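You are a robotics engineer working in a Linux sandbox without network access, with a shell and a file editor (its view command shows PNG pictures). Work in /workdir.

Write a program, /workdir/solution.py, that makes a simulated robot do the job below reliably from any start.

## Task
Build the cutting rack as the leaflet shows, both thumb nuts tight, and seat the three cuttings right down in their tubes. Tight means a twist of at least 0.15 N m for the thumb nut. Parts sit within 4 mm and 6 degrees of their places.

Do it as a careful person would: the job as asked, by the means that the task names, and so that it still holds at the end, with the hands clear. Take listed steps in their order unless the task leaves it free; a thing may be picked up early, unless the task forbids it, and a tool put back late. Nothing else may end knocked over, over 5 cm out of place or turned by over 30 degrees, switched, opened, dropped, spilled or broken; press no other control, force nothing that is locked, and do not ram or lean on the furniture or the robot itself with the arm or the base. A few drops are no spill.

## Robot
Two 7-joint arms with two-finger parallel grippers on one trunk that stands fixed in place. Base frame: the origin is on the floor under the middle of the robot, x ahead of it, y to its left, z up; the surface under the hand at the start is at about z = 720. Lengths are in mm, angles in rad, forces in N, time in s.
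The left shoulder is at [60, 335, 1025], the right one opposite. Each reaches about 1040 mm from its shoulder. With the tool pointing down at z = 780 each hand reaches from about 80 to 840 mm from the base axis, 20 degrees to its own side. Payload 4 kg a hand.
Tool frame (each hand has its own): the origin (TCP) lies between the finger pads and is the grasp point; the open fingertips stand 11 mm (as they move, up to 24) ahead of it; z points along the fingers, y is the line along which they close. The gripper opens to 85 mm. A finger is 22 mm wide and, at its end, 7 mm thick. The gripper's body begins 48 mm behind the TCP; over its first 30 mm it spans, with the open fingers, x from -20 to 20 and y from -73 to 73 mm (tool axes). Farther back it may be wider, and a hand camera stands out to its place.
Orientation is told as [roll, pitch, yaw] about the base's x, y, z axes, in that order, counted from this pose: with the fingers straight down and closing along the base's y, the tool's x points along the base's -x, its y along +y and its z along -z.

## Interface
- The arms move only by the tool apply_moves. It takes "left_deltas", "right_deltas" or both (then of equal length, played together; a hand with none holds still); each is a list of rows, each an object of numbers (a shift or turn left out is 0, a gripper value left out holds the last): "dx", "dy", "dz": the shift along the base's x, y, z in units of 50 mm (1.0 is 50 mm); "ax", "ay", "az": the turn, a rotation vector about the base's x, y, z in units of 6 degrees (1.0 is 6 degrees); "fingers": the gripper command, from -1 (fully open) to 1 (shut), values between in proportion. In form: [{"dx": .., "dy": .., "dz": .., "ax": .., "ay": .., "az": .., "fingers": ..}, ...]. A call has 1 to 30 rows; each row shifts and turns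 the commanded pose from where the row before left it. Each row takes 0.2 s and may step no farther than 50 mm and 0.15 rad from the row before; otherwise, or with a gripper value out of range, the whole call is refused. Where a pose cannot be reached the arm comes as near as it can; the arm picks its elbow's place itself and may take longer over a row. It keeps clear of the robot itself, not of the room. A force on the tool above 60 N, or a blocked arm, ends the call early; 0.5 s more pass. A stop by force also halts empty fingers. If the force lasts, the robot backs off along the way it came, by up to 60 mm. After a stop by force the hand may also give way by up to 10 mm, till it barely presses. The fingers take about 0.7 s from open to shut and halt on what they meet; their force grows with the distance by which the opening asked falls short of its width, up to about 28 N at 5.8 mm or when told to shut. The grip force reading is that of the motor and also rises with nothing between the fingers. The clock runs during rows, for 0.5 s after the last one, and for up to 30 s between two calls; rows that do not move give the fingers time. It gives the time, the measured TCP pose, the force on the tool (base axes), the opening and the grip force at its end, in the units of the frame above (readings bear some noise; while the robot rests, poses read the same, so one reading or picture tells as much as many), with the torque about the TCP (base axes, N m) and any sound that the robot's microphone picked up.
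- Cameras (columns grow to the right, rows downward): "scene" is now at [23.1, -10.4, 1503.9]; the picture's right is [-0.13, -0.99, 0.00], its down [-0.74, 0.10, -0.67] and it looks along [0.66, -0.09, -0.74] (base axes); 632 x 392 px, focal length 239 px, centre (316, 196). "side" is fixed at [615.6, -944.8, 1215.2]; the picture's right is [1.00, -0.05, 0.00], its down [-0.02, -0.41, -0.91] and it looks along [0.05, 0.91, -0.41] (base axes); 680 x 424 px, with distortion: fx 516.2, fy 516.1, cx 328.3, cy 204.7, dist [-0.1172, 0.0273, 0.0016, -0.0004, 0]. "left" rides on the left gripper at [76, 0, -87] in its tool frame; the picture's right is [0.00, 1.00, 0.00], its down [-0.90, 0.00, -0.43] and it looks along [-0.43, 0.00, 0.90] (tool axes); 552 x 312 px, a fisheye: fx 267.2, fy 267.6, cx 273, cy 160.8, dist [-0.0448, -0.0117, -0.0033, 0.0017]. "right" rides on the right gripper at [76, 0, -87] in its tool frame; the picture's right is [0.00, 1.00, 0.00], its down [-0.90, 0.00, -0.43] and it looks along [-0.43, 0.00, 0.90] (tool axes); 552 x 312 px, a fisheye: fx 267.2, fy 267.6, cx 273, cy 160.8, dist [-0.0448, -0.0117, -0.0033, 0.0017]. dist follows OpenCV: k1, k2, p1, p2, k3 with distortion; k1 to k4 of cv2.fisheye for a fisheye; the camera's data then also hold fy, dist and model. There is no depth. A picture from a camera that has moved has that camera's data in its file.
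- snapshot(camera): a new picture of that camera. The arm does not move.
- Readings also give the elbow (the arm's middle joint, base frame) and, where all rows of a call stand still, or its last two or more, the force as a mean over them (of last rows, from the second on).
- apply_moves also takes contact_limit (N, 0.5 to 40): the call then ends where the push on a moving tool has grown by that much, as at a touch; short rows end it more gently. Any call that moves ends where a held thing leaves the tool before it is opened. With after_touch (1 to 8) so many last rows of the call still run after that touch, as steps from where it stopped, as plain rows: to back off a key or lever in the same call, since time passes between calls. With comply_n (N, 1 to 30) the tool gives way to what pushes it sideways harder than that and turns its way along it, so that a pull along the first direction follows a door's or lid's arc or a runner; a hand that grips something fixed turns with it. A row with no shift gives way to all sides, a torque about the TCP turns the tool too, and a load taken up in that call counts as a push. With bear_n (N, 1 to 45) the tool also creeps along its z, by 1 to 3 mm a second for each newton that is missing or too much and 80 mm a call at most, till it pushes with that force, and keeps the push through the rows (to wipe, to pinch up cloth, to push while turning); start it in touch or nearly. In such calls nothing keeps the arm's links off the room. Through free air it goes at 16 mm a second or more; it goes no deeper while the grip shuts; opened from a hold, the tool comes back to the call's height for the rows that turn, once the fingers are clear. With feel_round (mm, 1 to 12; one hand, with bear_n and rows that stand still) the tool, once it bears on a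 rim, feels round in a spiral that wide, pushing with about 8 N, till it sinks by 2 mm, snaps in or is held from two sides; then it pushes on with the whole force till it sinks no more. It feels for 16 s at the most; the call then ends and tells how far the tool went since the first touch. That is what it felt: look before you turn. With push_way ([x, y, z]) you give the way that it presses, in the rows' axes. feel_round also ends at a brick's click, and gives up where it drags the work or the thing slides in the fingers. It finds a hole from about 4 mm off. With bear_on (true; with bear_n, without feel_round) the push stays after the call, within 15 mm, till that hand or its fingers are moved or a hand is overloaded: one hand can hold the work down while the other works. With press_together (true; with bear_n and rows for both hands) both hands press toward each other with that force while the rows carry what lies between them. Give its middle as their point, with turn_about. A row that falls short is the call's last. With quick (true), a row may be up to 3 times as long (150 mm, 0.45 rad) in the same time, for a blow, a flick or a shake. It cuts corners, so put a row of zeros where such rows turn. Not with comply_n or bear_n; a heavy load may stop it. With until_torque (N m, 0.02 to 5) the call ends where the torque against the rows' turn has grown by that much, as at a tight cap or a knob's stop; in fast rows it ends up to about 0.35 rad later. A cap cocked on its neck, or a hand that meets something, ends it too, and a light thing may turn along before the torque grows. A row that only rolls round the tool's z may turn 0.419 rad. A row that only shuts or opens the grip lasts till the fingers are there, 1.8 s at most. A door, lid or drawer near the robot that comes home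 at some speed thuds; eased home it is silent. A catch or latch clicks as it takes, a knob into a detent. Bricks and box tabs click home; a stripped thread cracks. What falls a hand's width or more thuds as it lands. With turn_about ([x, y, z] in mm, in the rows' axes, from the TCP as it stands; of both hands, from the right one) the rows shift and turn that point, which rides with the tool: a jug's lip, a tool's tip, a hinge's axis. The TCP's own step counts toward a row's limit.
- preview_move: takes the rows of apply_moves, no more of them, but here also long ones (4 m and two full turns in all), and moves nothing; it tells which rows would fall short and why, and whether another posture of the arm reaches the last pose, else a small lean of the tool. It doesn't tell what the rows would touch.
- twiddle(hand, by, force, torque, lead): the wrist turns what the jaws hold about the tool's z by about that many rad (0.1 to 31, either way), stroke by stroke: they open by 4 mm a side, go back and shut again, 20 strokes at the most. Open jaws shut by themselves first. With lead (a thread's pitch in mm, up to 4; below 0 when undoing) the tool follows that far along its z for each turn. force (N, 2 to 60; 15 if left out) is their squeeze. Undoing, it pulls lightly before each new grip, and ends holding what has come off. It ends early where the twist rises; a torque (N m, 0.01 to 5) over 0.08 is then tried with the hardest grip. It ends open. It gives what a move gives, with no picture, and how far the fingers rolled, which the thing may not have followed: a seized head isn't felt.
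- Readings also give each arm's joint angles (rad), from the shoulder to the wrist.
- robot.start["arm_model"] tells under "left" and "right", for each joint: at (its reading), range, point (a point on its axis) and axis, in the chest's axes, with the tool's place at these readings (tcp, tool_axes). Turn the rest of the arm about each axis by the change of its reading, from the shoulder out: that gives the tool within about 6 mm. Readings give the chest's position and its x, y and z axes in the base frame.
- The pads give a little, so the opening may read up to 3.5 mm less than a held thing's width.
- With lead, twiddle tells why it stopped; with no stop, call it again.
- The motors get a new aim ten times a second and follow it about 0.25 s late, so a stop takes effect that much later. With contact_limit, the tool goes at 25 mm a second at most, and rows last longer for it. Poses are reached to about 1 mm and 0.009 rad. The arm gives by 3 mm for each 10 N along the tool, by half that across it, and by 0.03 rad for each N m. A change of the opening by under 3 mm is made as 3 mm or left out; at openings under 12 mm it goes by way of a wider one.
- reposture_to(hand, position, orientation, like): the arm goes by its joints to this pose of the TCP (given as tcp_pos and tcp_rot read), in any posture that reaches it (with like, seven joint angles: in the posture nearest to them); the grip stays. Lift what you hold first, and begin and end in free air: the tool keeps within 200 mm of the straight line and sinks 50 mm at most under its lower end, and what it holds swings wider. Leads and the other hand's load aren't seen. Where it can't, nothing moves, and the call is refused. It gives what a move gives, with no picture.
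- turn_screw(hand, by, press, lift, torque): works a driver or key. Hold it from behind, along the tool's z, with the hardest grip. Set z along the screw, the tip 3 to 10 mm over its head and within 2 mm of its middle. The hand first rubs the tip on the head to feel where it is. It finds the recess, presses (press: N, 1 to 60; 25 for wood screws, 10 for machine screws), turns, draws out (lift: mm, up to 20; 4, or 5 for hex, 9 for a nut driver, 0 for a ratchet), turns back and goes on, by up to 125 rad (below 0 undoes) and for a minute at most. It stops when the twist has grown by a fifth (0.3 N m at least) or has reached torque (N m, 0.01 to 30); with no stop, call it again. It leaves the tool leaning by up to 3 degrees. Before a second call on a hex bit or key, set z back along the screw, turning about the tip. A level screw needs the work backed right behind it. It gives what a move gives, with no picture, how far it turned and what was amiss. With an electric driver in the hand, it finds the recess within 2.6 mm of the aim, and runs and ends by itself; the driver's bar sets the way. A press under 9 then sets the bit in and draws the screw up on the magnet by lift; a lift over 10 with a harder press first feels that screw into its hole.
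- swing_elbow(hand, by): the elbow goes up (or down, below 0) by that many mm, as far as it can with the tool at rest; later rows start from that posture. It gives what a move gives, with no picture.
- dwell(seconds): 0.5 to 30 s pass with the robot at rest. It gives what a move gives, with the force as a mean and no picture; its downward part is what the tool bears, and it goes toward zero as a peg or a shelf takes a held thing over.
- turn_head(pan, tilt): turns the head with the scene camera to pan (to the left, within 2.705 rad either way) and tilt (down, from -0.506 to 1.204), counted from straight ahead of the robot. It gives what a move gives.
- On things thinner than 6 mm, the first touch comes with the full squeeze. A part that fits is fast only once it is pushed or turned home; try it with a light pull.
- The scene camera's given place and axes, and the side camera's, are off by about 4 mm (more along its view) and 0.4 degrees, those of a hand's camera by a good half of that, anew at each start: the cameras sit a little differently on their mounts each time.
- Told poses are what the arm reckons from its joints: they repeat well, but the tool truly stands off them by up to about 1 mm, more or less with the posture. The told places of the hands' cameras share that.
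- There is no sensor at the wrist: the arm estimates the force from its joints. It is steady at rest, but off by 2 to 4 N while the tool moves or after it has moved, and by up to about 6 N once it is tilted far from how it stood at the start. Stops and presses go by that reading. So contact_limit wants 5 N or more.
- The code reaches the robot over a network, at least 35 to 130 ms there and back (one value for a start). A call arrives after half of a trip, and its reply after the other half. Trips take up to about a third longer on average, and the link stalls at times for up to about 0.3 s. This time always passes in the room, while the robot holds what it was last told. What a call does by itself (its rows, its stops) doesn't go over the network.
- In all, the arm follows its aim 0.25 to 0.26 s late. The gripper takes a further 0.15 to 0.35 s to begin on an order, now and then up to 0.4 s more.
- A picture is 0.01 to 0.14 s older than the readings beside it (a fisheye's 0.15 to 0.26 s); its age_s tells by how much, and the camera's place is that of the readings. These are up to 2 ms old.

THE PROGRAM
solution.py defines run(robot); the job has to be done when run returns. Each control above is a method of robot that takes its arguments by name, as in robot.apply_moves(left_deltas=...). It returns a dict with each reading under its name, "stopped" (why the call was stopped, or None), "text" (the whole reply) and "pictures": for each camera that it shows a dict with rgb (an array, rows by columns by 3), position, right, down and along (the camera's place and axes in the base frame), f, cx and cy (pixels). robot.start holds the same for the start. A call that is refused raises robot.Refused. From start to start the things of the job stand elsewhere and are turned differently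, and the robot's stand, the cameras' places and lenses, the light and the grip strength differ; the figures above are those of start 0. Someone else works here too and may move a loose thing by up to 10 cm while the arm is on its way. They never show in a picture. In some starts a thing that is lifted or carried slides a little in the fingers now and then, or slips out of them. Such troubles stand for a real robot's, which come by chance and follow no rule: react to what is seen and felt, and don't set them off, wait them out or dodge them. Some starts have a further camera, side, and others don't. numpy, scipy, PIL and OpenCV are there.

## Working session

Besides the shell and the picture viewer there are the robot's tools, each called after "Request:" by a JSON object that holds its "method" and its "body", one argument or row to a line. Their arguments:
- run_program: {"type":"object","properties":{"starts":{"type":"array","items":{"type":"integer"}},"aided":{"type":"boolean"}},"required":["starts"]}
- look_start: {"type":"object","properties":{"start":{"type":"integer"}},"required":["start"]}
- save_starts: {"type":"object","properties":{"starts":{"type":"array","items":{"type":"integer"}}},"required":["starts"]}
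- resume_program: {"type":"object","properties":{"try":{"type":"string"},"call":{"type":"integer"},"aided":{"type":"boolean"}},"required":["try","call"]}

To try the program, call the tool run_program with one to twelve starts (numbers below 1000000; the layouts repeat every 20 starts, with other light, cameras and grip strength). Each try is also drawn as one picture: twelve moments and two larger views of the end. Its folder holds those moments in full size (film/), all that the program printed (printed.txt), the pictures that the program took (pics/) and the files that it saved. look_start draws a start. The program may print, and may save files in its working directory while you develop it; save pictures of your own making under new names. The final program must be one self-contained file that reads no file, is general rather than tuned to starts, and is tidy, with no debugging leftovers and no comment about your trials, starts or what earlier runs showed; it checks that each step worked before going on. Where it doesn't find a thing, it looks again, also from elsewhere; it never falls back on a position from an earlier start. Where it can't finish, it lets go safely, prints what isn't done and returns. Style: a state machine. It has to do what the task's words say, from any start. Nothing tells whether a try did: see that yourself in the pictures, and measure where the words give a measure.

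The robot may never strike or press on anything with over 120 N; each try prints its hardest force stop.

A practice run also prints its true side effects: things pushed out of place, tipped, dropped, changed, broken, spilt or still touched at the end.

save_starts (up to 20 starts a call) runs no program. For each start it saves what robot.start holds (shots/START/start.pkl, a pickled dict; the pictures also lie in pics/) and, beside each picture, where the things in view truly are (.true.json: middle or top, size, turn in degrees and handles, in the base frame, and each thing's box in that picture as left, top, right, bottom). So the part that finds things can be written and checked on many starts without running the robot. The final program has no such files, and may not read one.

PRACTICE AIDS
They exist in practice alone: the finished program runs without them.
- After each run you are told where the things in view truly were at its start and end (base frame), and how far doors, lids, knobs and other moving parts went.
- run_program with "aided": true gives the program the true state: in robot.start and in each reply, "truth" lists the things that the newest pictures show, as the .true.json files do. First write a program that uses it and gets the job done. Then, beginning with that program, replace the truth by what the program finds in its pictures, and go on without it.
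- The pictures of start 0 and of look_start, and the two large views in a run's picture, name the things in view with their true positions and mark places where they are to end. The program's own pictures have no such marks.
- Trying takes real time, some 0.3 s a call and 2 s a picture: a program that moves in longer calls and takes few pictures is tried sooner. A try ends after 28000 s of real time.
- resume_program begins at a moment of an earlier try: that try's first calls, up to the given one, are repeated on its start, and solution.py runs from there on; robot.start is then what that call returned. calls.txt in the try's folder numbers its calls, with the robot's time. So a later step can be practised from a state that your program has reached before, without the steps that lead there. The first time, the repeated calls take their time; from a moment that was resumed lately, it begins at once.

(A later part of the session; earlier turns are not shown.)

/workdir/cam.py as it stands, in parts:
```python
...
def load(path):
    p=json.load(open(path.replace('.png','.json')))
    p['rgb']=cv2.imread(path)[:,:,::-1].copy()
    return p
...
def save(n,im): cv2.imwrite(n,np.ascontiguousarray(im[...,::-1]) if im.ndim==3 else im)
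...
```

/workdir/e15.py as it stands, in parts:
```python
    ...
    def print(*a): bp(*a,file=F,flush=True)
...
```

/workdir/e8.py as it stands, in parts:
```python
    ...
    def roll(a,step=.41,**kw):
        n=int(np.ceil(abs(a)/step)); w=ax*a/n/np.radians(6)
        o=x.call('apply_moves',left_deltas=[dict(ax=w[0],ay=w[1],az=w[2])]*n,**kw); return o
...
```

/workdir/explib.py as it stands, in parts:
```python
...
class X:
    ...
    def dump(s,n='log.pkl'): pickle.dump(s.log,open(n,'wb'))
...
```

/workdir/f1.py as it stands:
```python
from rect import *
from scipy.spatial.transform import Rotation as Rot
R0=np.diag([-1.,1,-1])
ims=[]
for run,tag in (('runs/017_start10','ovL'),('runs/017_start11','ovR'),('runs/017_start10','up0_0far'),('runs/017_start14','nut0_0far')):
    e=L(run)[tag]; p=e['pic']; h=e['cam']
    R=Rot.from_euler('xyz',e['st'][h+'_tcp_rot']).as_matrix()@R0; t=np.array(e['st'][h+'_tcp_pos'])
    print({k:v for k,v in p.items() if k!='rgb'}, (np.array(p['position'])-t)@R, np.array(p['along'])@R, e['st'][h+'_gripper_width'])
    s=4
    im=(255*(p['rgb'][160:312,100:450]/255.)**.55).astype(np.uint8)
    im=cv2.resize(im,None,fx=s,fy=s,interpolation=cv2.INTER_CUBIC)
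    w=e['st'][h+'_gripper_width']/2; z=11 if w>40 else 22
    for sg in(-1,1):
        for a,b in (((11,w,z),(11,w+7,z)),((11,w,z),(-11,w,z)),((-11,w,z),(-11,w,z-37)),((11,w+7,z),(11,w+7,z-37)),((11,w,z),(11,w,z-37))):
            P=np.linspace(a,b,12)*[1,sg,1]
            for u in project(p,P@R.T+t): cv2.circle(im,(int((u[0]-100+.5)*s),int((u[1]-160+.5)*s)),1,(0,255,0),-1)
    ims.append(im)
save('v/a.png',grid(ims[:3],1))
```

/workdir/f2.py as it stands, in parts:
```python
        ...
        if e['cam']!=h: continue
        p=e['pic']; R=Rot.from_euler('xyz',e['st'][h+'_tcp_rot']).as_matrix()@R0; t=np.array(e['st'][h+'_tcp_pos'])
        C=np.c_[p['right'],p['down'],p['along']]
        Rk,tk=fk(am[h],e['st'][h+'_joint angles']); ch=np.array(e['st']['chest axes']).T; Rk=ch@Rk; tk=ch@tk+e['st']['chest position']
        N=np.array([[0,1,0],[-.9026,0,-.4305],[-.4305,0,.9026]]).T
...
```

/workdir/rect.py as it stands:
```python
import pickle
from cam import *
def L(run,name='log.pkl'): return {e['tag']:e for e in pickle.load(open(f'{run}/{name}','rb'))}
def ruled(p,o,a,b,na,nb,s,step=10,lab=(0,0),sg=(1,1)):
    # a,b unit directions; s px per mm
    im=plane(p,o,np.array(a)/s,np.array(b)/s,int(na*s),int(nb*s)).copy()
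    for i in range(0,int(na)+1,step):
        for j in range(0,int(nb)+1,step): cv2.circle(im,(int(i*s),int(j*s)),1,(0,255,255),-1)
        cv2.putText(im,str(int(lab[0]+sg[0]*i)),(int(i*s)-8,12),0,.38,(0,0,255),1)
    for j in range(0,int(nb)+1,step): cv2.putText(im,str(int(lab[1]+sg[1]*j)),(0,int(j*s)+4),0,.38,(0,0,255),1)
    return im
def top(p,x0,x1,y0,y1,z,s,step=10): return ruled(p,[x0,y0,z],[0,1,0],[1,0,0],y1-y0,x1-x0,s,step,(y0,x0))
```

View /workdir/v/a.png

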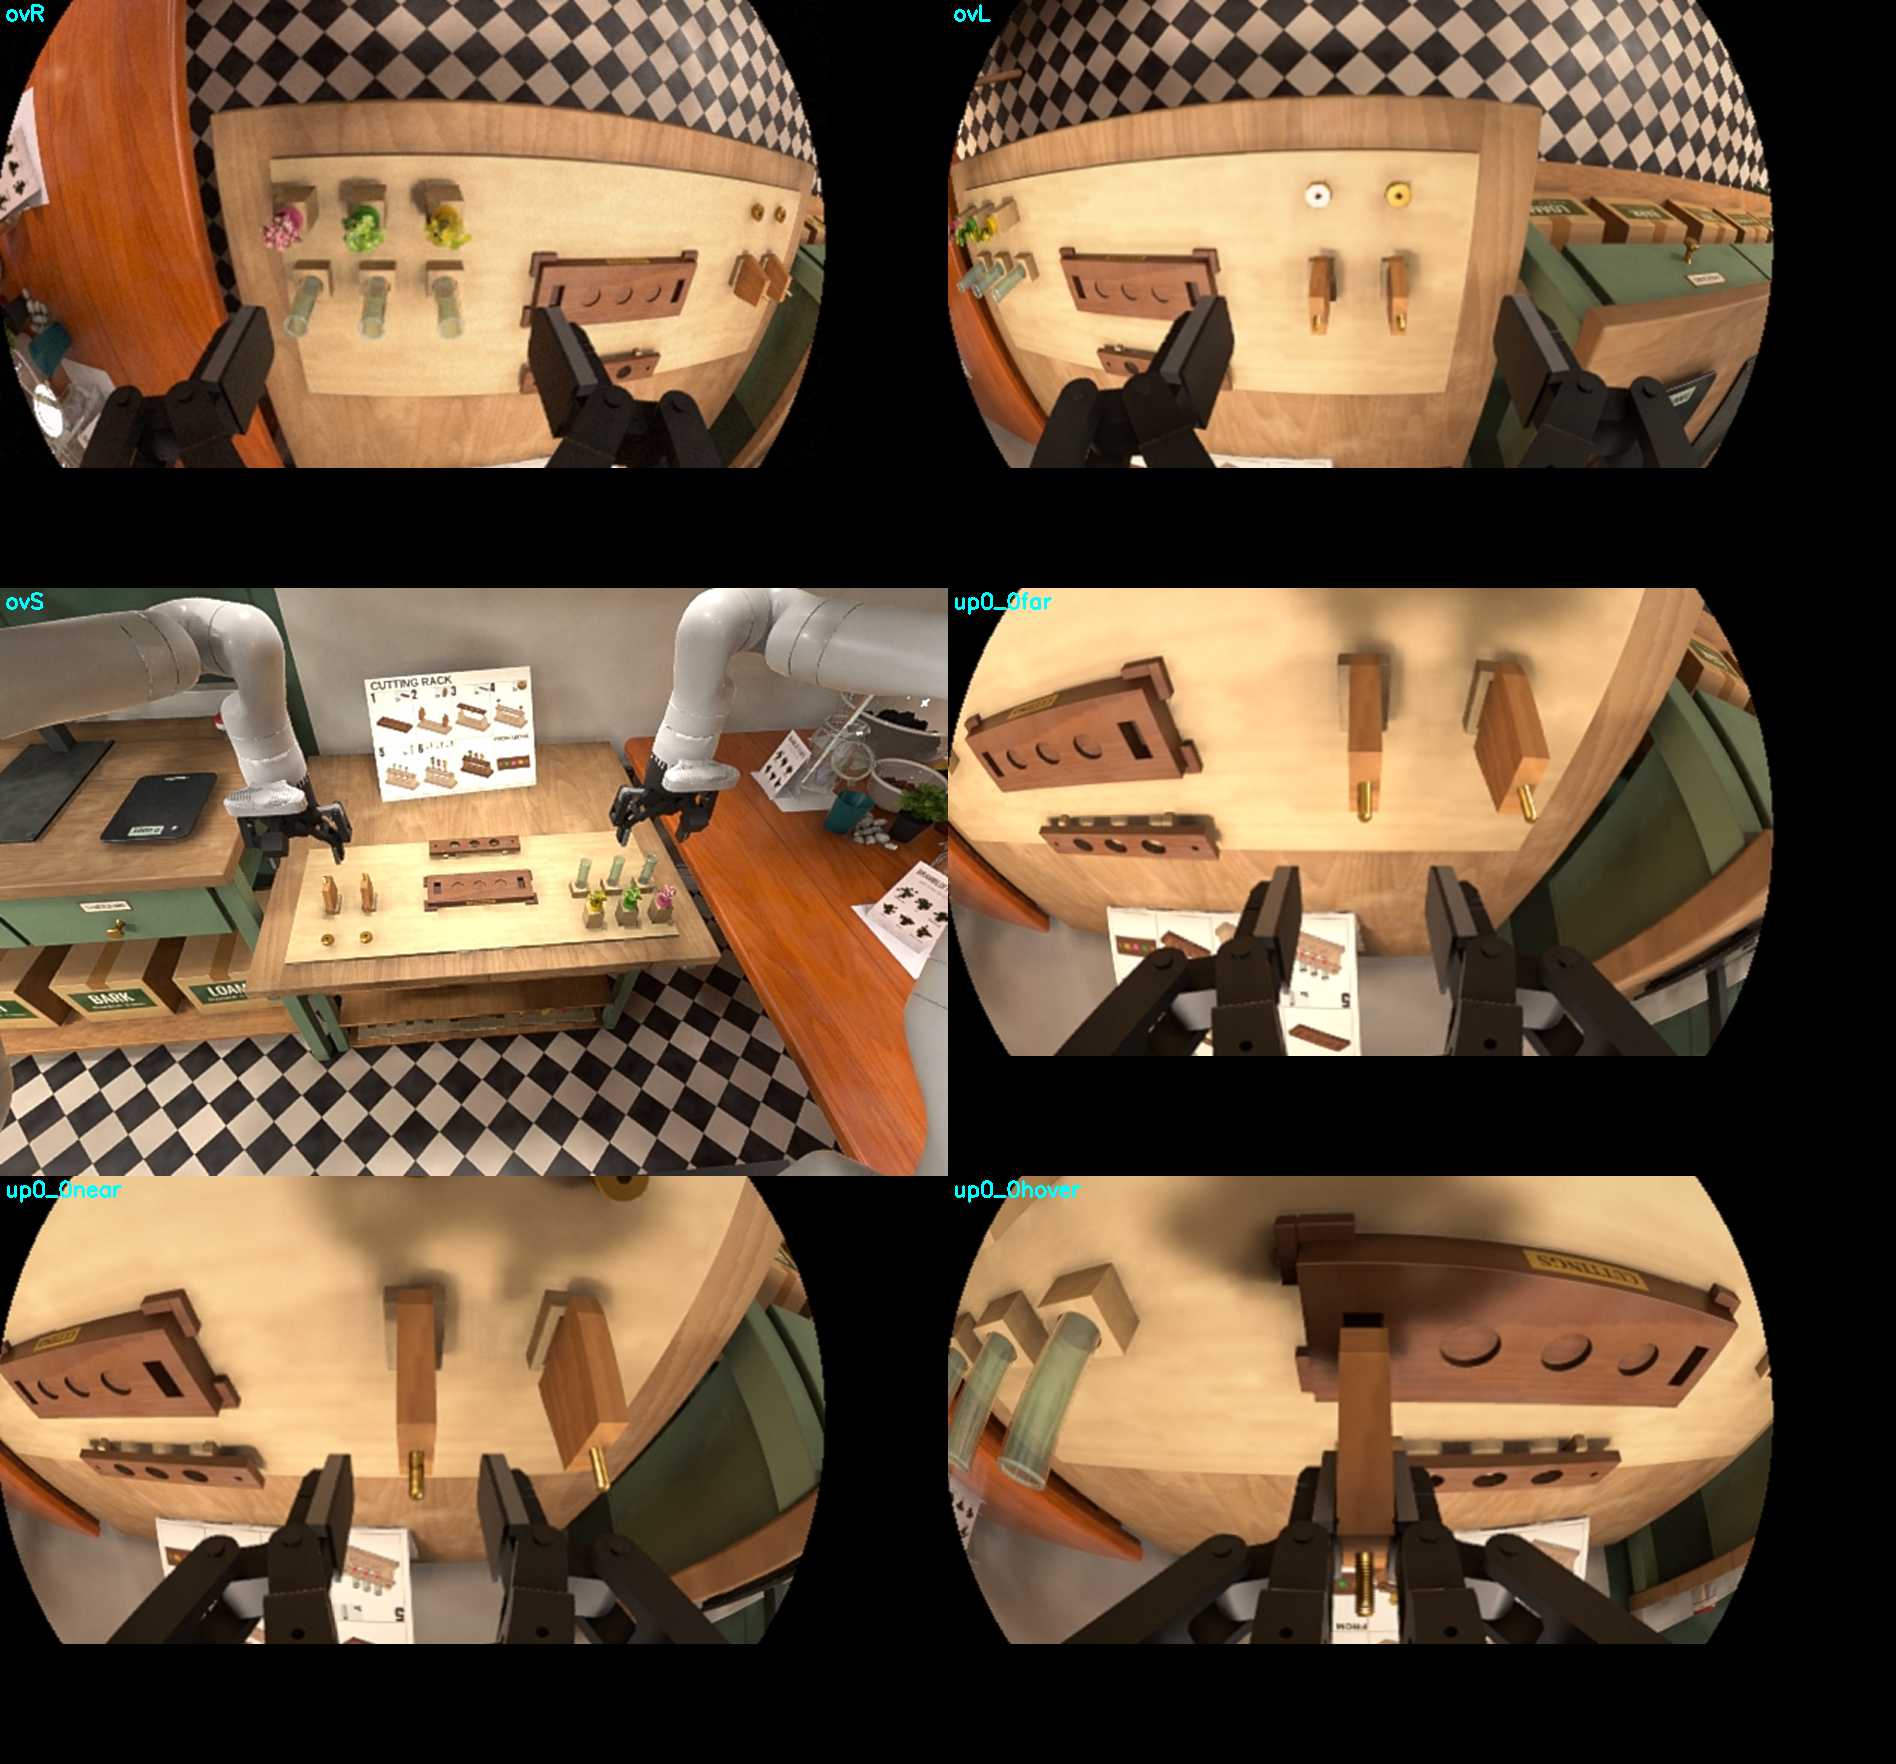

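```bash
mkdir -p /workdir/src /workdir/old && cd /workdir && mv e[0-9]*.py f1.py f2.py old/ && cat > src/a_geometry.py <<'EOF'
"""Builds the cutting rack: uprights, rail, thumb nuts, tubes, cuttings.

Every thing is found by fitting the edges of a solid model of it to the hand
cameras' pictures. A state machine takes each part through find, pick, align,
insert, fasten and verify, and goes back to finding it when a check fails.
Lengths are in mm, angles in rad, forces in N; poses are 4 x 4 matrices.
"""
import cv2
import numpy as np
from scipy import ndimage
from scipy.spatial import ConvexHull
from scipy.spatial.transform import Rotation

X, Y, Z = np.eye(3)


# ------------------------------------------------------------------ geometry

def shift(x=0.0, y=0.0, z=0.0):
    pose = np.eye(4)
    pose[:3, 3] = x, y, z
    return pose


def turn(rotvec, about=(0.0, 0.0, 0.0)):
    pose = np.eye(4)
    pose[:3, :3] = Rotation.from_rotvec(np.array(rotvec, float)).as_matrix()
    pose[:3, 3] = about - pose[:3, :3] @ about
    return pose


def placed(pose, position):
    """The same orientation at another position."""
    moved = pose.copy()
    moved[:3, 3] = position
    return moved


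def inverse(pose):
    back = np.eye(4)
    back[:3, :3] = pose[:3, :3].T
    back[:3, 3] = -pose[:3, 3] @ pose[:3, :3]
    return back


def apply(pose, points):
    return np.asarray(points, float) @ pose[:3, :3].T + pose[:3, 3]


def norm(vectors):
    return np.linalg.norm(vectors, axis=-1)


def unit(vectors):
    return vectors / np.maximum(norm(vectors), 1e-9)[..., None]


def rotation_between(start, end):
    return Rotation.from_matrix(end[:3, :3] @ start[:3, :3].T).as_rotvec()


def swing(start, end):
    """The shortest rotation vector that takes one direction to another."""
    axis = np.cross(start, end)
    return unit(axis) * np.arctan2(norm(axis), start @ end)


def tilt_of(pose):
    return float(np.arccos(np.clip(pose[2, 2], -1, 1)))


def heading(pose):
    return float(np.arctan2(pose[1, 0], pose[0, 0]))


def circle(radius, x=0.0, y=0.0, z=0.0, sides=24):
    angle = (np.arange(sides) + 0.5) * 2 * np.pi / sides
    return np.c_[x + radius * np.cos(angle), y + radius * np.sin(angle), np.full(sides, z)]


def rectangle(half_x, half_y, x=0.0, y=0.0, z=0.0):
    return np.array([[1, 1, 0], [-1, 1, 0], [-1, -1, 0], [1, -1, 0]]) * [half_x, half_y, 0] + [x, y, z]


def box(half_x, half_y, low, high, x=0.0, y=0.0):
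    return np.r_[rectangle(half_x, half_y, x, y, low), rectangle(half_x, half_y, x, y, high)]


def lathe(*profile, sides=24):
    """The corners of a turned body, from (radius, height) pairs."""
    return np.concatenate([circle(radius, z=z, sides=sides) for radius, z in profile])


class Solid:
    """The convex hull of some corners, with its face planes and its edges."""

    def __init__(self, corners):
        self.corners = corners = np.asarray(corners, float)
        hull = ConvexHull(corners)
        planes = hull.equations
        self.planes = planes[np.unique(np.round(planes, 4) + 0.0, axis=0, return_index=True)[1]]
        self.centre = corners.mean(0)
        self.radius = norm(corners - self.centre).max()
        self.edges = [(*corners[np.delete(triangle, k)], planes[i, :3], planes[j, :3])
                      for i, triangle in enumerate(hull.simplices)
                      for k, j in enumerate(hull.neighbors[i])
                      if i < j and planes[i, :3] @ planes[j, :3] < 0.9999]

    def distance(self, points):
        """A lower bound of the points' distance; negative inside."""
        return (points @ self.planes[:, :3].T + self.planes[:, 3]).max(-1)

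    def hides(self, eye, points, margin):
        """Which sight lines pass through the solid grown by the margin."""
        height = self.planes[:, :3] @ eye + self.planes[:, 3] - margin
        rate = (points - eye) @ self.planes[:, :3].T
        crossing = -height / np.where(np.abs(rate) < 1e-9, 1e-9, rate)
        enter = np.where(rate < -1e-9, crossing, 0.0).max(1)
        leave = np.where(rate < -1e-9, 1.0, crossing).min(1)
        return enter < np.minimum(leave, 1.0)


class Model:
    """A thing's shape: solids whose edges show, rims of holes, and vague bulk.

    A rim is a polygon that runs anticlockwise when seen from outside. Bulk
    hides what is behind it and is in the way, but has no edges to go by.
    """

    def __init__(self, solids=(), rims=(), bulk=(), spacing=2.0):
        self.shape = list(solids), list(rims), list(bulk)
        shown = [Solid(corners) for corners in solids]
        self.solids = shown + [Solid(corners) for corners in bulk]
        self.corners = np.concatenate([solid.corners for solid in self.solids])
        self.centre = (self.corners.min(0) + self.corners.max(0)) / 2
        self.radius = norm(self.corners - self.centre).max()
        rows = [np.zeros((0, 13))]
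        for solid in shown:
            samples = self.sample(solid.edges, spacing)
            for other in shown:
                if other is not solid:
                    samples = samples[other.distance(samples[:, :3]) > 0.05]
            rows.append(samples)
        for rim in rims:
            outward = unit(np.cross(rim[1] - rim[0], rim[2] - rim[1]))
            sides = zip(rim, np.roll(rim, -1, 0))
            rows.append(self.sample([(a, b, outward, outward) for a, b in sides], spacing))
        rows = np.concatenate(rows)
        self.points, self.tangents, self.faces_a, self.faces_b = np.split(rows[:, :12], 4, 1)
        self.lengths = rows[:, 12]
        bend = (self.faces_a * self.faces_b).sum(1)
        self.crease = (bend < 0.75) | (bend > 0.9999)

    @staticmethod
    def sample(edges, spacing):
        rows = []
        for a, b, face_a, face_b in edges:
            count = max(1, round(norm(b - a) / spacing))
            share = (np.arange(count)[:, None] + 0.5) / count
            common = np.r_[unit(b - a), face_a, face_b, norm(b - a) / count]
            rows.append(np.c_[a + share * (b - a), np.tile(common, (count, 1))])
        return np.concatenate(rows)

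    @classmethod
    def joined(cls, members):
        """One rigid model from (model, pose) pairs."""
        return cls(*([apply(pose, corners) for model, pose in members for corners in model.shape[k]]
                     for k in range(3)))

    def distance(self, points):
        return np.min([solid.distance(points) for solid in self.solids], 0)

    def hides(self, eye, points, margin):
        hidden = np.zeros(len(points), bool)
        sight = points - eye
        for solid in self.solids:
            share = np.clip(sight @ (solid.centre - eye) / (sight * sight).sum(1), 0, 1)
            close = norm(eye + share[:, None] * sight - solid.centre) < solid.radius + 2 * abs(margin)
            if close.any():
                hidden[close] |= solid.hides(eye, points[close], margin)
        return hidden

    def edges_seen_from(self, eye):
        """The edge samples in sight of the eye, and which of them are outline."""
        sight = eye - self.points
        front_a = (sight * self.faces_a).sum(1) > 0
        front_b = (sight * self.faces_b).sum(1) > 0
        index = np.flatnonzero((front_a != front_b) | (front_a & self.crease))
        index = index[~self.hides(eye, self.points[index], -0.1)]
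        return index, (front_a != front_b)[index]
EOF
cat > src/c_vision.py <<'EOF'


# -------------------------------------------------------------------- vision

class View:
    """A picture, with its camera's pose and what stands in its way."""

    def __init__(self, picture, pose, blockers=()):
        self.rgb = np.asarray(picture["rgb"])
        self.pose = pose
        self.eye = pose[:3, 3]
        self.focal = np.array([picture["f"], picture.get("fy", picture["f"])])
        self.centre = np.array([picture["cx"], picture["cy"]])
        self.bulge = picture["dist"]
        self.blockers = list(blockers)
        self.log = np.log(cv2.GaussianBlur(self.rgb.astype(np.float32), (0, 0), 0.6) + 20)
        lit = ndimage.binary_fill_holes(cv2.blur(self.rgb.max(2), (5, 5)) > 12)
        self.usable = ndimage.binary_erosion(lit, iterations=5)

    def project(self, points):
        local = (points - self.eye) @ self.pose[:3, :3]
        off_axis = np.maximum(np.hypot(local[..., 0], local[..., 1]), 1e-9)
        angle = np.arctan2(off_axis, local[..., 2])
        bent = angle * np.polyval([*self.bulge[::-1], 1.0], np.minimum(angle, 1.3) ** 2)
        return self.centre + self.focal * local[..., :2] * (bent / off_axis)[..., None]

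    def jacobian(self, points):
        """Pixels per mm along the base's axes, as points x 2 x 3."""
        steps = self.project(points[:, None] + 0.1 * np.eye(3)) - self.project(points)[:, None]
        return steps.transpose(0, 2, 1) / 0.1

    def read(self, image, pixels):
        """The image's values at the pixels, zero outside it."""
        grid = pixels.astype(np.float32).reshape(len(pixels), -1, 2)
        values = cv2.remap(image, grid, None, cv2.INTER_LINEAR)
        return values.reshape(pixels.shape[:-1] + image.shape[2:])

    def sees(self, points, blockers=()):
        seen = self.read(self.usable.astype(np.float32), self.project(points)) > 0.99
        for model, pose in [*self.blockers, *blockers]:
            if seen.any():
                back = inverse(pose)
                seen[seen] = ~model.hides(apply(back, self.eye), apply(back, points[seen]), 0.0)
        return seen

    def channels(self, brightness):
        """Brightness, so weighted, and two colour differences."""
        mix = np.array([[0.3, 0.5, 0.2], [1.5, -1.5, 0.0], [0.5, 0.5, -1.0]], np.float32)
        mix[0] *= brightness
        return self.log @ mix.T


class Edges:
    """The edges of a model at a pose, as they should appear in a view."""

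    def __init__(self, model, pose, view, blockers=()):
        index, outline = model.edges_seen_from(apply(inverse(pose), view.eye))
        points = apply(pose, model.points[index])
        keep = view.sees(points, blockers) if len(index) else np.zeros(0, bool)
        self.index = index = index[keep]
        self.points, self.outline = points[keep], outline[keep]
        self.pixels = view.project(self.points)
        self.jacobian = view.jacobian(self.points)
        along = np.einsum("nij,nj->ni", self.jacobian, model.tangents[index] @ pose[:3, :3].T)
        self.along = unit(along)
        self.across = self.along[:, ::-1] * [1, -1]
        self.weights = np.minimum(norm(along) * model.lengths[index], 5.0)

    def steps_near(self, view, image, reach):
        """Offsets across each edge at which the picture has a step, and their strengths."""
        offsets = np.arange(-reach - 1, reach + 1.01, 0.5)
        lines = self.pixels[:, None] + offsets[:, None] * self.across[:, None]
        profile = sum(view.read(image, lines + side * self.along[:, None]) for side in (-1.2, 0, 1.2)) / 3
        slope = norm(profile[:, 2:] - profile[:, :-2])
        before, here, after = slope[:, :-2], slope[:, 1:-1], slope[:, 2:]
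        peak = (here > before) & (here >= after)
        between = 0.25 * (before - after) / np.minimum(before - 2 * here + after, -1e-9)
        strength = here ** 2 / (here ** 2 + EDGE_CONTRAST ** 2)
        return offsets[2:-2] + np.where(peak, between, 0), np.where(peak, strength, 0)


EDGE_CONTRAST = 0.05


def fit(model, start, views, spread, axes=np.eye(4), pivot=None, blockers=(), brightness=1.0, reach=4.0):
    """Moves a model from its start pose until its edges lie on those in the views.

    spread holds the standard deviations of the start pose: shifts along the
    given axes, then turns about them through the pivot. Returns the pose and
    the share of the model's visible edges that were found there.
    """
    pivot = apply(start, model.centre) if pivot is None else pivot
    basis = axes[:3, :3]
    prior = np.diag(1 / np.square(spread))
    images = [view.channels(brightness) for view in views]
    change = np.zeros(6)
    pose, support = start, 0.0
    for blur in (reach / 1.6, reach / 2.7, 1.0, 0.7):
        rows, offsets, strengths, weights = [], [], [], []
        for view, image in zip(views, images):
            edges = Edges(model, pose, view, blockers)
            if len(edges.points):
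                pull = np.einsum("ni,nij->nj", edges.across, edges.jacobian)
                lever = edges.points - pivot - basis @ change[:3]
                rows.append(np.c_[pull @ basis, np.cross(lever, pull) @ basis])
                offset, strength = edges.steps_near(view, image, np.ceil(2.5 * blur))
                offsets.append(offset)
                strengths.append(strength)
                weights.append(edges.weights)
        if not rows:
            return start, 0.0
        rows, offsets, strengths, weights = map(np.concatenate, (rows, offsets, strengths, weights))
        step = np.zeros(6)
        for _ in range(8):
            match = strengths * np.exp(-0.5 * ((offsets - (rows @ step)[:, None]) / blur) ** 2)
            total = match.sum(1)
            aim = (match * offsets).sum(1) / np.maximum(total, 1e-9)
            trust = weights / 6 * total / (total + 0.3) / blur ** 2
            step = np.linalg.solve(rows.T @ (rows * trust[:, None]) + prior, rows.T @ (trust * aim) - prior @ change)
        change += step
        pose = shift(*basis @ change[:3]) @ turn(basis @ change[3:], pivot) @ start
        close = strengths * np.exp(-0.5 * (offsets - (rows @ step)[:, None]) ** 2)
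        support = float(weights @ close.max(1) / weights.sum())
    return pose, support
EOF
cat > dv.py <<'EOF'
"""offline helpers"""
import pickle,glob,sys,os
import numpy as np, cv2
from cam import save,grid
G={}
for f in sorted(glob.glob('/workdir/src/[a-y]*.py')): exec(compile(open(f).read(),f,'exec'),G)
globals().update({k:v for k,v in G.items() if not k.startswith('__')})
np.set_printoptions(precision=2,suppress=True,linewidth=170)
DOWN=np.diag([-1.,1,-1,1])
RUNS=[f'runs/016_start{k}' for k in(1,2,3,4)]+[f'runs/017_start{k}' for k in(7,8,10,11,12,13,14,15)]
_c={}
def L(run):
    if run not in _c:
        _c.clear(); _c[run]={e['tag']:e for e in pickle.load(open(f'/workdir/{run}/log.pkl','rb'))}
    return _c[run]
def campose(p):
    T=np.eye(4); T[:3,:3]=Rotation.from_matrix(np.c_[p['right'],p['down'],p['along']]).as_matrix(); T[:3,3]=p['position']; return T
def tcp(e):
    h=e['cam']; T=np.eye(4); T[:3,:3]=Rotation.from_euler('xyz',e['st'][h+'_tcp_rot']).as_matrix(); T=T@DOWN; T[:3,3]=e['st'][h+'_tcp_pos']; return T
def overlay(view,items,s=3,crop=None,pad=15,gamma=.75,blockers=()):
    E=[Edges(m,T,view,blockers) for m,T in items]
    U=np.concatenate([e.pixels for e in E])
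    H,W=view.rgb.shape[:2]
    if crop is None:
        if len(U)==0: crop=(0,0,W,H)
        else: crop=(max(0,int(U[:,0].min()-pad)),max(0,int(U[:,1].min()-pad)),min(W,int(U[:,0].max()+pad)),min(H,int(U[:,1].max()+pad)))
    x0,y0,x1,y1=crop
    if s>20: s=s/max(x1-x0,y1-y0)
    im=(255*(view.rgb[y0:y1,x0:x1]/255.)**gamma).astype(np.uint8)
    im=cv2.resize(im,None,fx=s,fy=s,interpolation=cv2.INTER_CUBIC)
    for k,e in enumerate(E):
        for u in e.pixels: cv2.circle(im,(int(((u[0]-x0+.5)*s-.5)*16),int(((u[1]-y0+.5)*s-.5)*16)),14,[(0,255,0),(0,255,255),(255,0,255),(0,80,255)][k%4],-1,cv2.LINE_AA,4)
    return im
def label(im,t):
    im=im.copy(); cv2.putText(im,t,(3,14),0,.5,(0,0,0),3); cv2.putText(im,t,(3,14),0,.5,(255,255,255),1); return im
def vec(A,B):
    "B relative to A in A's axes: mm, degrees"
    D=inverse(A)@B; return np.r_[D[:3,3],np.degrees(Rotation.from_matrix(D[:3,:3]).as_rotvec())]
EOF
cat > t1.py <<'EOF'
from dv import *
ims=[]
for run,tag in (('runs/017_start10','ovL'),('runs/017_start14','ovR')):
    e=L(run)[tag]; T=tcp(e); w=e['st'][e['cam']+'_gripper_width']/2
    v=View(e['pic'],campose(e['pic']))
    m=Model([box(11,3.5,-26.5,11,y=s*(w+3.5)) for s in(-1,1)],spacing=1.5)
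    P,q=fit(m,T,[v],[2.5]*3+[.004]*3,pivot=v.eye,reach=6)
    print(vec(T,P),q,w)
    ims.append(overlay(v,[(m,P)],7,(120,185,205,300),gamma=.5)); ims.append(overlay(v,[(m,P)],7,(345,185,430,300),gamma=.5))
save('v/a.png',grid(ims,4)[:,:,:]); 
im=grid(ims,4); save('v/a.png',cv2.resize(im,None,fx=.75,fy=.75,interpolation=cv2.INTER_AREA))
EOF
python3 t1.py
```

```text
[ 1.85  1.57  0.61 -0.07  0.08  0.14] 0.6728920361609949 42.65
[ 0.35  0.83 -1.61  0.    0.02 -0.08] 0.5066701291291077 42.65
```

View /workdir/v/a.png

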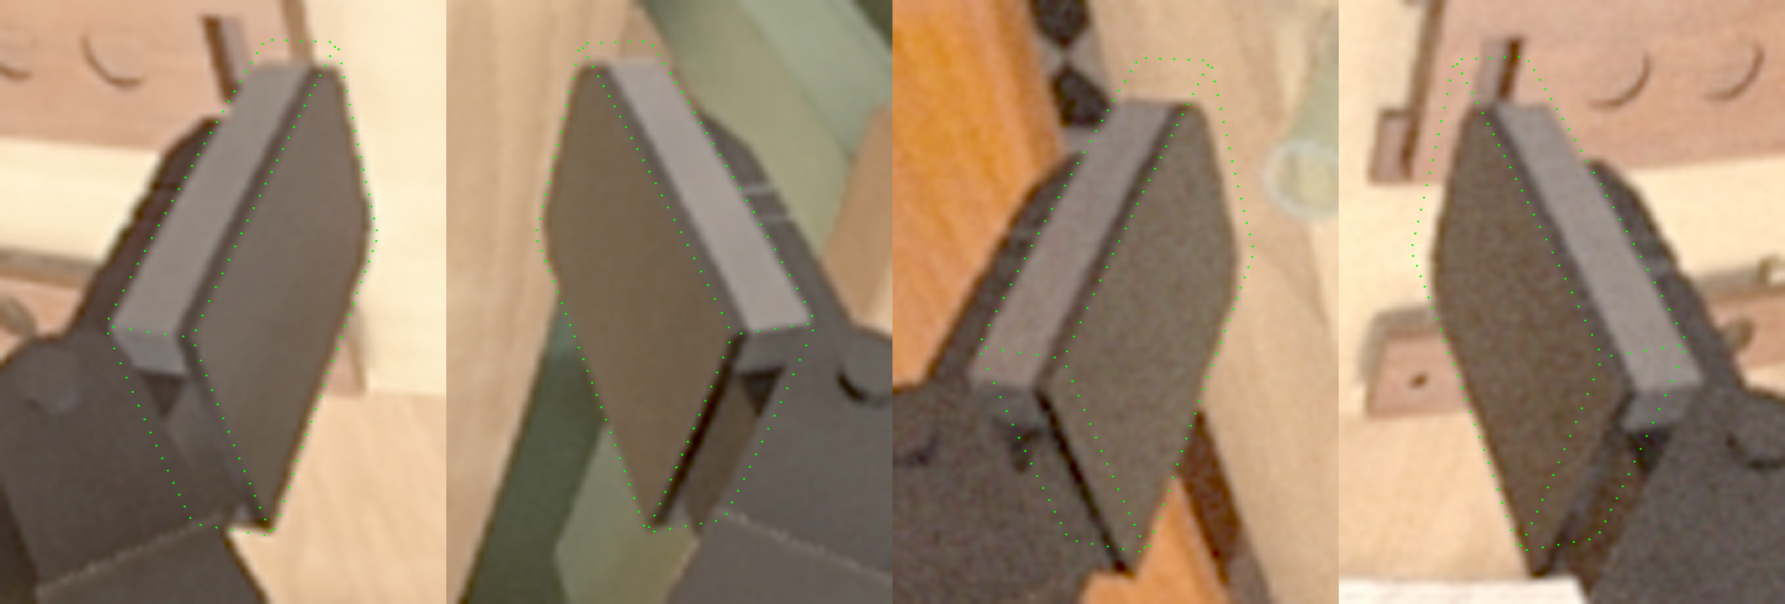

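```bash
cd /workdir && cat >> dv.py <<'EOF'
def ortho(view,T,x0,x1,y0,y1,s):
    "plane z=0 of T; columns along y, rows along x"
    xs=np.arange(x0,x1,1/s); ys=np.arange(y0,y1,1/s)
    P=np.stack(np.broadcast_arrays(xs[:,None],ys[None],0.),-1)
    return cv2.remap(view.rgb,view.project(apply(T,P)).astype(np.float32),None,cv2.INTER_CUBIC)
def rule(im,x0,x1,y0,y1,s,step=10,col=(0,255,255)):
    im=np.ascontiguousarray(np.clip(im,0,255).astype(np.uint8))
    for x in np.arange(np.ceil(x0/step)*step,x1,step):
        cv2.putText(im,f'{x:g}',(0,int((x-x0)*s)+4),0,.35,(0,0,255),1)
        for y in np.arange(np.ceil(y0/step)*step,y1,step): cv2.circle(im,(int(round((y-y0)*s)),int(round((x-x0)*s))),1,col,-1)
    for y in np.arange(np.ceil(y0/step)*step,y1,step): cv2.putText(im,f'{y:g}',(int((y-y0)*s)-8,10),0,.35,(0,0,255),1)
    return im
def truth(e,n): return [t for t in e['st']['truth'] if n in t['name']]
EOF
cat > t2.py <<'EOF'
from dv import *
B=Model([box(40,112,-20,0)],[rectangle(17.25,7.5,y=y) for y in(-90,90)]+[circle(12.75,y=y) for y in(-46,0,46)])
ims=[]
for run,tag in (('runs/017_start10','nut0_0far'),('runs/017_start10','up0_0hover'),('runs/017_start14','up1_0hover')):
    e=L(run)[tag]; v=View(e['pic'],campose(e['pic']))
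    T,q=fit(B,shift(718,-75,752),[v],[3,3,3,.005,.005,.01],reach=6); print(vec(shift(718,-75,752),T),q)
    ims.append(rule(255*(ortho(v,T,-60,60,-135,135,4)/255)**.7,-60,60,-135,135,4))
save('v/a.png',grid(ims[1:],1))
EOF
python3 t2.py
```

```text
[ 0.55 -0.38 -4.86 -0.15 -0.02 -0.03] 0.6255716645683307
[-1.18  1.79 -3.    0.41  0.29  0.59] 0.7438327922356148
[ 1.1   0.08 -2.75 -0.33 -0.16 -0.24] 0.6497335511109007
```

View /workdir/v/a.png

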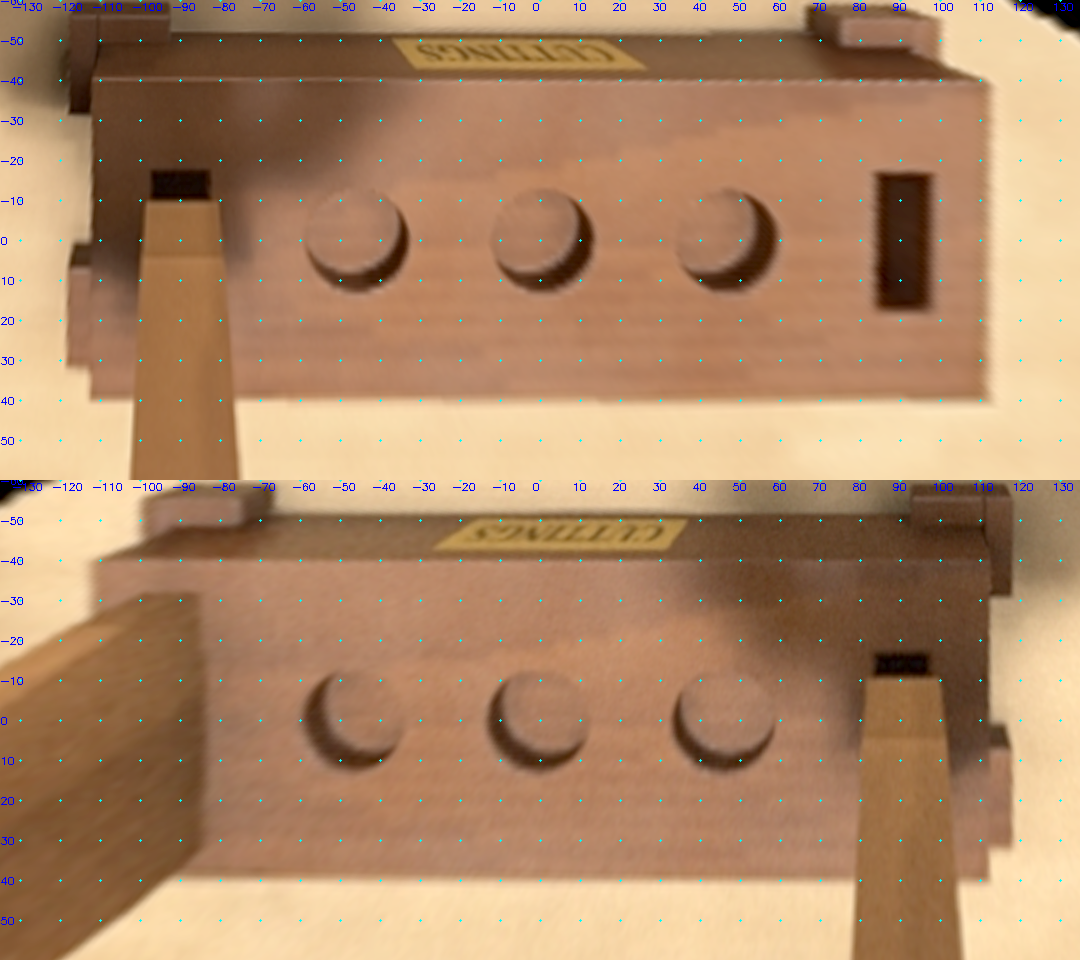

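```bash
cd /workdir && cat > t3.py <<'EOF'
from dv import *
B=Model([box(40,112,-20,0)],[rectangle(17.25,7.5,y=y) for y in(-90,90)]+[circle(12.75,y=y) for y in(-46,0,46)])
def hand(w):
    z=24-13*max(0,(w-24)/61)**2
    return Model(bulk=[box(12,5,z-40,z+1,y=s*(w/2+3.5)) for s in(-1,1)]+[np.r_[box(14,8,z-40,z-30,y=s*(w/2+12)),box(20,30,-70,-60,y=s*35)] for s in(-1,1)],solids=[box(1,1,-100,-99)])
UP=Model([box(17,7,-14,0),np.r_[box(32,7,0,10),box(22,7,57,58)],lathe((3,58),(3,77))])
RAIL=Model([box(21,106,-10,0)])
TUBE=Model([lathe((12,0),(12,92),sides=12)])
out={}
for run in RUNS:
    rows=[]
    for tag,e in L(run).items():
        if e['cam']=='scene': continue
        p=e['pic']; T=tcp(e); bl=[(hand(e['st'][e['cam']+'_gripper_width']),T)]
        for t in truth(e,'upright'):
            if t['tilt']<10: bl.append((UP,shift(*t['centre'])@shift(z=-31.5)))
        for t in truth(e,'tube rail'): bl.append((RAIL,shift(*t['centre'])@shift(z=5)))
        for t in truth(e,'rooting'): bl.append((TUBE,shift(*t['centre'])@shift(z=-46)))
        v=View(p,campose(p),bl); B0=shift(718,-75,752)
        E=Edges(B,B0,v)
        if E.weights.sum()<350 or norm(v.eye-B0[:3,3])>420: continue
        P,q=fit(B,B0,[v],[3,3,3,.005,.005,.01],reach=6)
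        P,q=fit(B,P,[v],[3,3,3,.005,.005,.01],reach=3)
        if q<.55: continue
        rows.append((tag,e['cam'],v.pose,T,P,q,E.weights.sum()))
    out[run]=rows
pickle.dump(out,open('v/t3.pkl','wb'))
EOF
time python3 t3.py; cat > t4.py <<'EOF'
from dv import *
out=pickle.load(open('v/t3.pkl','rb'))
for run in RUNS[6:8]:
  print(run)
  for tag,h,C,T,P,q,w in out[run]: print(f'{tag:16s}',h[0],vec(shift(718,-75,752),P),round(q,2),int(w),vec(T,C)[:3])
EOF
python3 t4.py
```

```text
runs/017_start10
up0_0far         l [ 1.26  0.42 -5.76 -0.22 -0.06  0.09] 0.81 858 [ 76.02   0.09 -86.59]
up0_0near        l [ 1.21 -0.5  -5.18 -0.16  0.03 -0.05] 0.79 816 [ 76.26   0.07 -86.9 ]
up0_0lift        l [ 0.21 -0.86 -5.   -0.17  0.05 -0.08] 0.79 831 [ 76.07  -0.01 -86.5 ]
up0_0hover       l [-1.16  1.79 -3.03  0.47  0.35  0.66] 0.79 1409 [ 76.16  -0.03 -86.87]
up0_0done        l [-0.73  1.86 -3.44  0.53  0.11  0.51] 0.78 1219 [ 75.9   -0.13 -86.71]
up1_0far         l [ 1.01 -1.73 -6.08 -0.1   0.11 -0.02] 0.81 567 [ 75.75  -0.1  -86.58]
up1_0near        l [ 1.66 -2.46 -4.78 -0.05  0.08 -0.03] 0.79 513 [ 75.89  -0.07 -86.82]
up1_0lift        l [-0.23 -1.8  -6.05 -0.07  0.07  0.07] 0.8 507 [ 77.1   -0.32 -86.8 ]
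up1_0hover       l [-0.32  1.48 -3.23 -0.23  0.17 -0.12] 0.77 1299 [ 76.16  -0.13 -86.81]
up1_0done        l [-0.26  1.83 -3.2  -0.32  0.16  0.01] 0.76 1121 [ 75.85  -0.26 -86.74]
rail_0far        r [-3.32 -3.09 -3.76 -0.17 -0.22  0.11] 0.84 946 [ 75.25   0.48 -87.87]
rail_0near       r [-3.09 -2.84 -2.93 -0.12 -0.34  0.19] 0.86 960 [ 75.76   1.08 -88.83]
rail_0lift       r [-3.55 -3.38 -2.89 -0.11  0.02  0.1 ] 0.85 922 [ 75.65   0.6  -87.73]
rail_0done       r [-2.5  -0.38 -4.16  0.01 -0.34 -0.57] 0.72 410 [ 74.95   0.54 -87.15]
nut0_0far        l [ 1.47 -1.49 -5.81 -0.27 -0.16 -0.16] 0.81 531 [ 75.79   0.16 -86.51]
nut0_0near       l [ 1.35 -1.38 -5.45 -0.3   0.   -0.18] 0.83 489 [ 75.95  -0.14 -86.56]
nut0_0lift       l [ 0.73 -0.75 -6.65 -0.2  -0.12 -0.04] 0.81 587 [ 75.78   0.07 -86.25]
nut0_0hover      l [-1.76  1.81 -2.83 -0.17  0.26  0.05] 0.76 786 [ 75.74  -0.14 -86.64]
nut0_0done       l [-1.72  1.88 -2.16 -0.1  -0.04  0.13] 0.81 705 [ 75.7   -0.24 -87.02]
tube0_0far       r [ 4.08 -3.59 -1.28  0.38 -0.23  0.23] 0.79 592 [ 75.43  -0.3  -87.72]
tube0_0near      r [ 4.18 -3.49 -1.89  0.4  -0.27  0.25] 0.77 615 [ 75.28  -0.48 -87.55]
tube0_0lift      r [ 3.58 -3.16 -2.09  0.37 -0.36  0.29] 0.81 559 [ 75.56  -0.18 -87.32]
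tube0_0hover     r [ 3.66 -3.18 -0.99 -0.39 -0.    0.09] 0.83 686 [ 75.41  -0.32 -87.49]
tube0_0straight  r [ 3.49 -2.72 -0.51 -0.37 -0.14  0.1 ] 0.83 712 [ 75.53  -0.03 -87.53]
tube0_0done      r [ 4.23 -3.28 -0.73 -0.05 -0.26  0.08] 0.79 872 [ 75.05  -0.25 -87.67]
tube1_0far       r [ 4.41 -0.16 -2.06  0.37 -0.16  0.4 ] 0.75 490 [ 75.2    0.26 -87.12]
tube1_0near      r [ 4.23 -1.   -1.91  0.22 -0.19  0.34] 0.72 495 [ 75.42  -0.61 -87.49]
tube1_0lift      r [ 4.12 -1.35 -2.36  0.34 -0.17  0.34] 0.76 476 [ 75.27  -0.41 -87.55]
tube1_0hover     r [ 3.68 -3.33 -0.5  -0.04 -0.52  0.12] 0.78 686 [ 75.13  -0.58 -87.72]
tube1_0done      r [ 3.79 -3.34  0.45  0.23 -0.69  0.27] 0.83 882 [ 74.76  -0.14 -87.67]
tube2_0hover     r [ 3.78 -3.35 -0.66  0.23 -0.24  0.2 ] 0.77 668 [ 75.14  -0.56 -87.31]
tube2_0done      r [ 3.94 -3.1  -0.06  0.25 -0.87  0.31] 0.83 815 [ 75.05  -0.37 -87.37]
ivy_0far         r [ 3.49  5.93 -5.08  0.04 -0.24 -0.02] 0.76 448 [ 76.67   0.24 -86.62]
ivy_0near        r [ 4.    6.48 -4.48  0.11 -0.14 -0.04] 0.82 432 [ 76.5    0.17 -86.69]
peper_0far       r [ 4.48  5.13 -5.83  0.15 -0.24  0.25] 0.85 500 [ 76.22   0.31 -86.86]
peper_0near      r [ 4.62  5.74 -4.7   0.2  -0.24  0.13] 0.81 544 [ 76.3    0.52 -87.19]
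runs/017_start11
up0_0far         l [ 0.4  -6.46 -4.01 -0.42 -0.12 -0.64] 0.72 857 [ 76.17   0.6  -86.59]
up0_0near        l [ 0.54 -8.31 -4.32 -0.55  0.09 -0.79] 0.72 815 [ 75.97   0.21 -86.6 ]
up0_0lift        l [-0.6  -7.78 -3.02 -0.47  0.   -0.61] 0.71 830 [ 75.95   0.05 -86.89]
up0_0hover       l [ 1.47 -4.24 -2.83  0.22  0.15  0.07] 0.69 1412 [ 75.96   0.05 -86.84]
up0_0done        l [ 1.59 -4.45 -3.64  0.23 -0.07 -0.15] 0.7 1223 [ 76.06   0.67 -86.47]
up1_0far         l [-0.44 -8.82 -2.83 -0.31  0.01 -0.46] 0.7 571 [ 75.88   0.36 -86.68]
up1_0near        l [ -0.14 -10.12  -3.63  -0.22  -0.04  -0.42] 0.71 506 [ 76.16   0.09 -86.55]
up1_0lift        l [-1.12 -9.32 -3.36 -0.24 -0.05 -0.57] 0.71 507 [ 76.18   0.16 -86.59]
up1_0hover       l [ 0.21 -4.79 -2.96 -0.34 -0.17 -0.56] 0.69 1296 [ 76.25   0.51 -86.35]
up1_0done        l [ 0.23 -5.65 -2.92 -0.55  0.02 -0.59] 0.69 1126 [ 75.78   0.01 -86.79]
rail_0far        r [ 1.62 -2.18 -2.51 -0.15 -0.22  0.14] 0.79 949 [ 75.39   0.24 -88.22]
rail_0near       r [ 1.69 -1.99 -1.24 -0.16 -0.18  0.3 ] 0.79 974 [ 75.37  -0.06 -88.65]
rail_0lift       r [ 0.43 -1.91 -3.14 -0.14  0.33  0.14] 0.79 930 [ 75.44  -0.05 -88.79]
rail_0done       r [ 1.8  -2.   -5.02 -0.12 -0.39 -0.61] 0.7 427 [ 75.32  -0.27 -87.61]
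nut0_0far        l [ 0.61 -9.03 -3.12 -0.34 -0.06 -0.05] 0.68 537 [ 75.67   0.06 -86.62]
nut0_0near       l [ 0.06 -6.34 -1.61 -0.38  0.08  0.01] 0.71 487 [ 75.91   0.06 -86.52]
nut0_0lift       l [ 0.83 -9.6  -4.18 -0.29 -0.16 -0.07] 0.69 582 [ 75.88   0.73 -86.63]
nut0_0hover      l [-0.38 -5.16 -2.01 -0.5  -0.31 -0.36] 0.76 797 [ 75.76   0.45 -86.37]
nut0_0done       l [-0.64 -5.87 -3.21 -0.46 -0.21 -0.31] 0.76 721 [ 76.08   0.34 -86.29]
nut1_0done       r [-0.38 -6.5  -3.95  0.14 -0.03 -0.16] 0.7 420 [ 75.61  -0.13 -88.39]
tube0_0far       r [ 4.26  1.45 -4.24  0.3  -0.53  0.03] 0.7 592 [ 76.04  -0.24 -87.9 ]
tube0_0near      r [ 4.06  1.84 -4.22  0.43 -0.55  0.15] 0.71 614 [ 75.83  -0.3  -88.35]
tube0_0lift      r [ 3.81  0.9  -4.07  0.18 -0.47  0.11] 0.74 567 [ 75.6   -0.4  -87.97]
tube0_0hover     r [ 3.15  1.35 -3.36 -0.46 -0.36  0.  ] 0.75 687 [ 76.07  -0.5  -88.01]
tube0_0straight  r [ 4.04  1.5  -3.17 -0.35 -0.35 -0.15] 0.73 672 [ 75.67  -0.18 -87.96]
tube0_0done      r [ 3.92  1.53 -2.33 -0.2  -0.71 -0.01] 0.74 859 [ 75.73  -0.08 -88.33]
tube1_0far       r [ 5.17  4.67 -5.49  0.33 -0.3   0.26] 0.7 496 [ 75.62   0.   -87.99]
tube1_0near      r [ 5.29  4.98 -4.58  0.05 -0.32  0.03] 0.69 497 [ 75.48  -0.35 -88.13]
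tube1_0lift      r [ 5.32  4.38 -6.3   0.24 -0.29  0.18] 0.7 481 [ 76.05  -0.04 -87.8 ]
tube1_0hover     r [ 3.1   1.91 -2.04  0.03 -0.63 -0.1 ] 0.71 669 [ 75.98  -0.08 -88.31]
tube1_0straight  r [ 3.62  1.32 -1.66  0.04 -0.07 -0.17] 0.7 367 [ 75.36  -0.43 -88.41]
tube1_0done      r [ 3.98  1.75 -2.28  0.15 -0.99  0.05] 0.77 846 [ 75.51  -0.28 -88.19]
tube2_0hover     r [ 3.34  1.51 -3.92  0.14 -0.48  0.01] 0.74 657 [ 75.85  -0.13 -88.36]
tube2_0done      r [ 4.59  1.6  -2.12  0.2  -1.25 -0.01] 0.81 802 [ 75.74  -0.14 -88.03]
ivy_0far         r [ 5.83  3.54 -3.67  0.12 -0.2  -0.18] 0.69 443 [ 76.51   0.46 -87.63]
ivy_0near        r [ 7.11  4.9  -3.71  0.12 -0.   -0.25] 0.73 434 [ 76.91   0.31 -87.43]
peper_0far       r [ 7.    4.01 -4.18  0.19 -0.27 -0.03] 0.71 555 [ 76.85  -0.06 -87.52]
peper_0near      r [ 7.97  3.31 -3.96  0.31 -0.19  0.07] 0.71 542 [ 76.94   0.36 -87.68]
real	0m18.925s
user	0m18.848s
sys	0m0.256s
```

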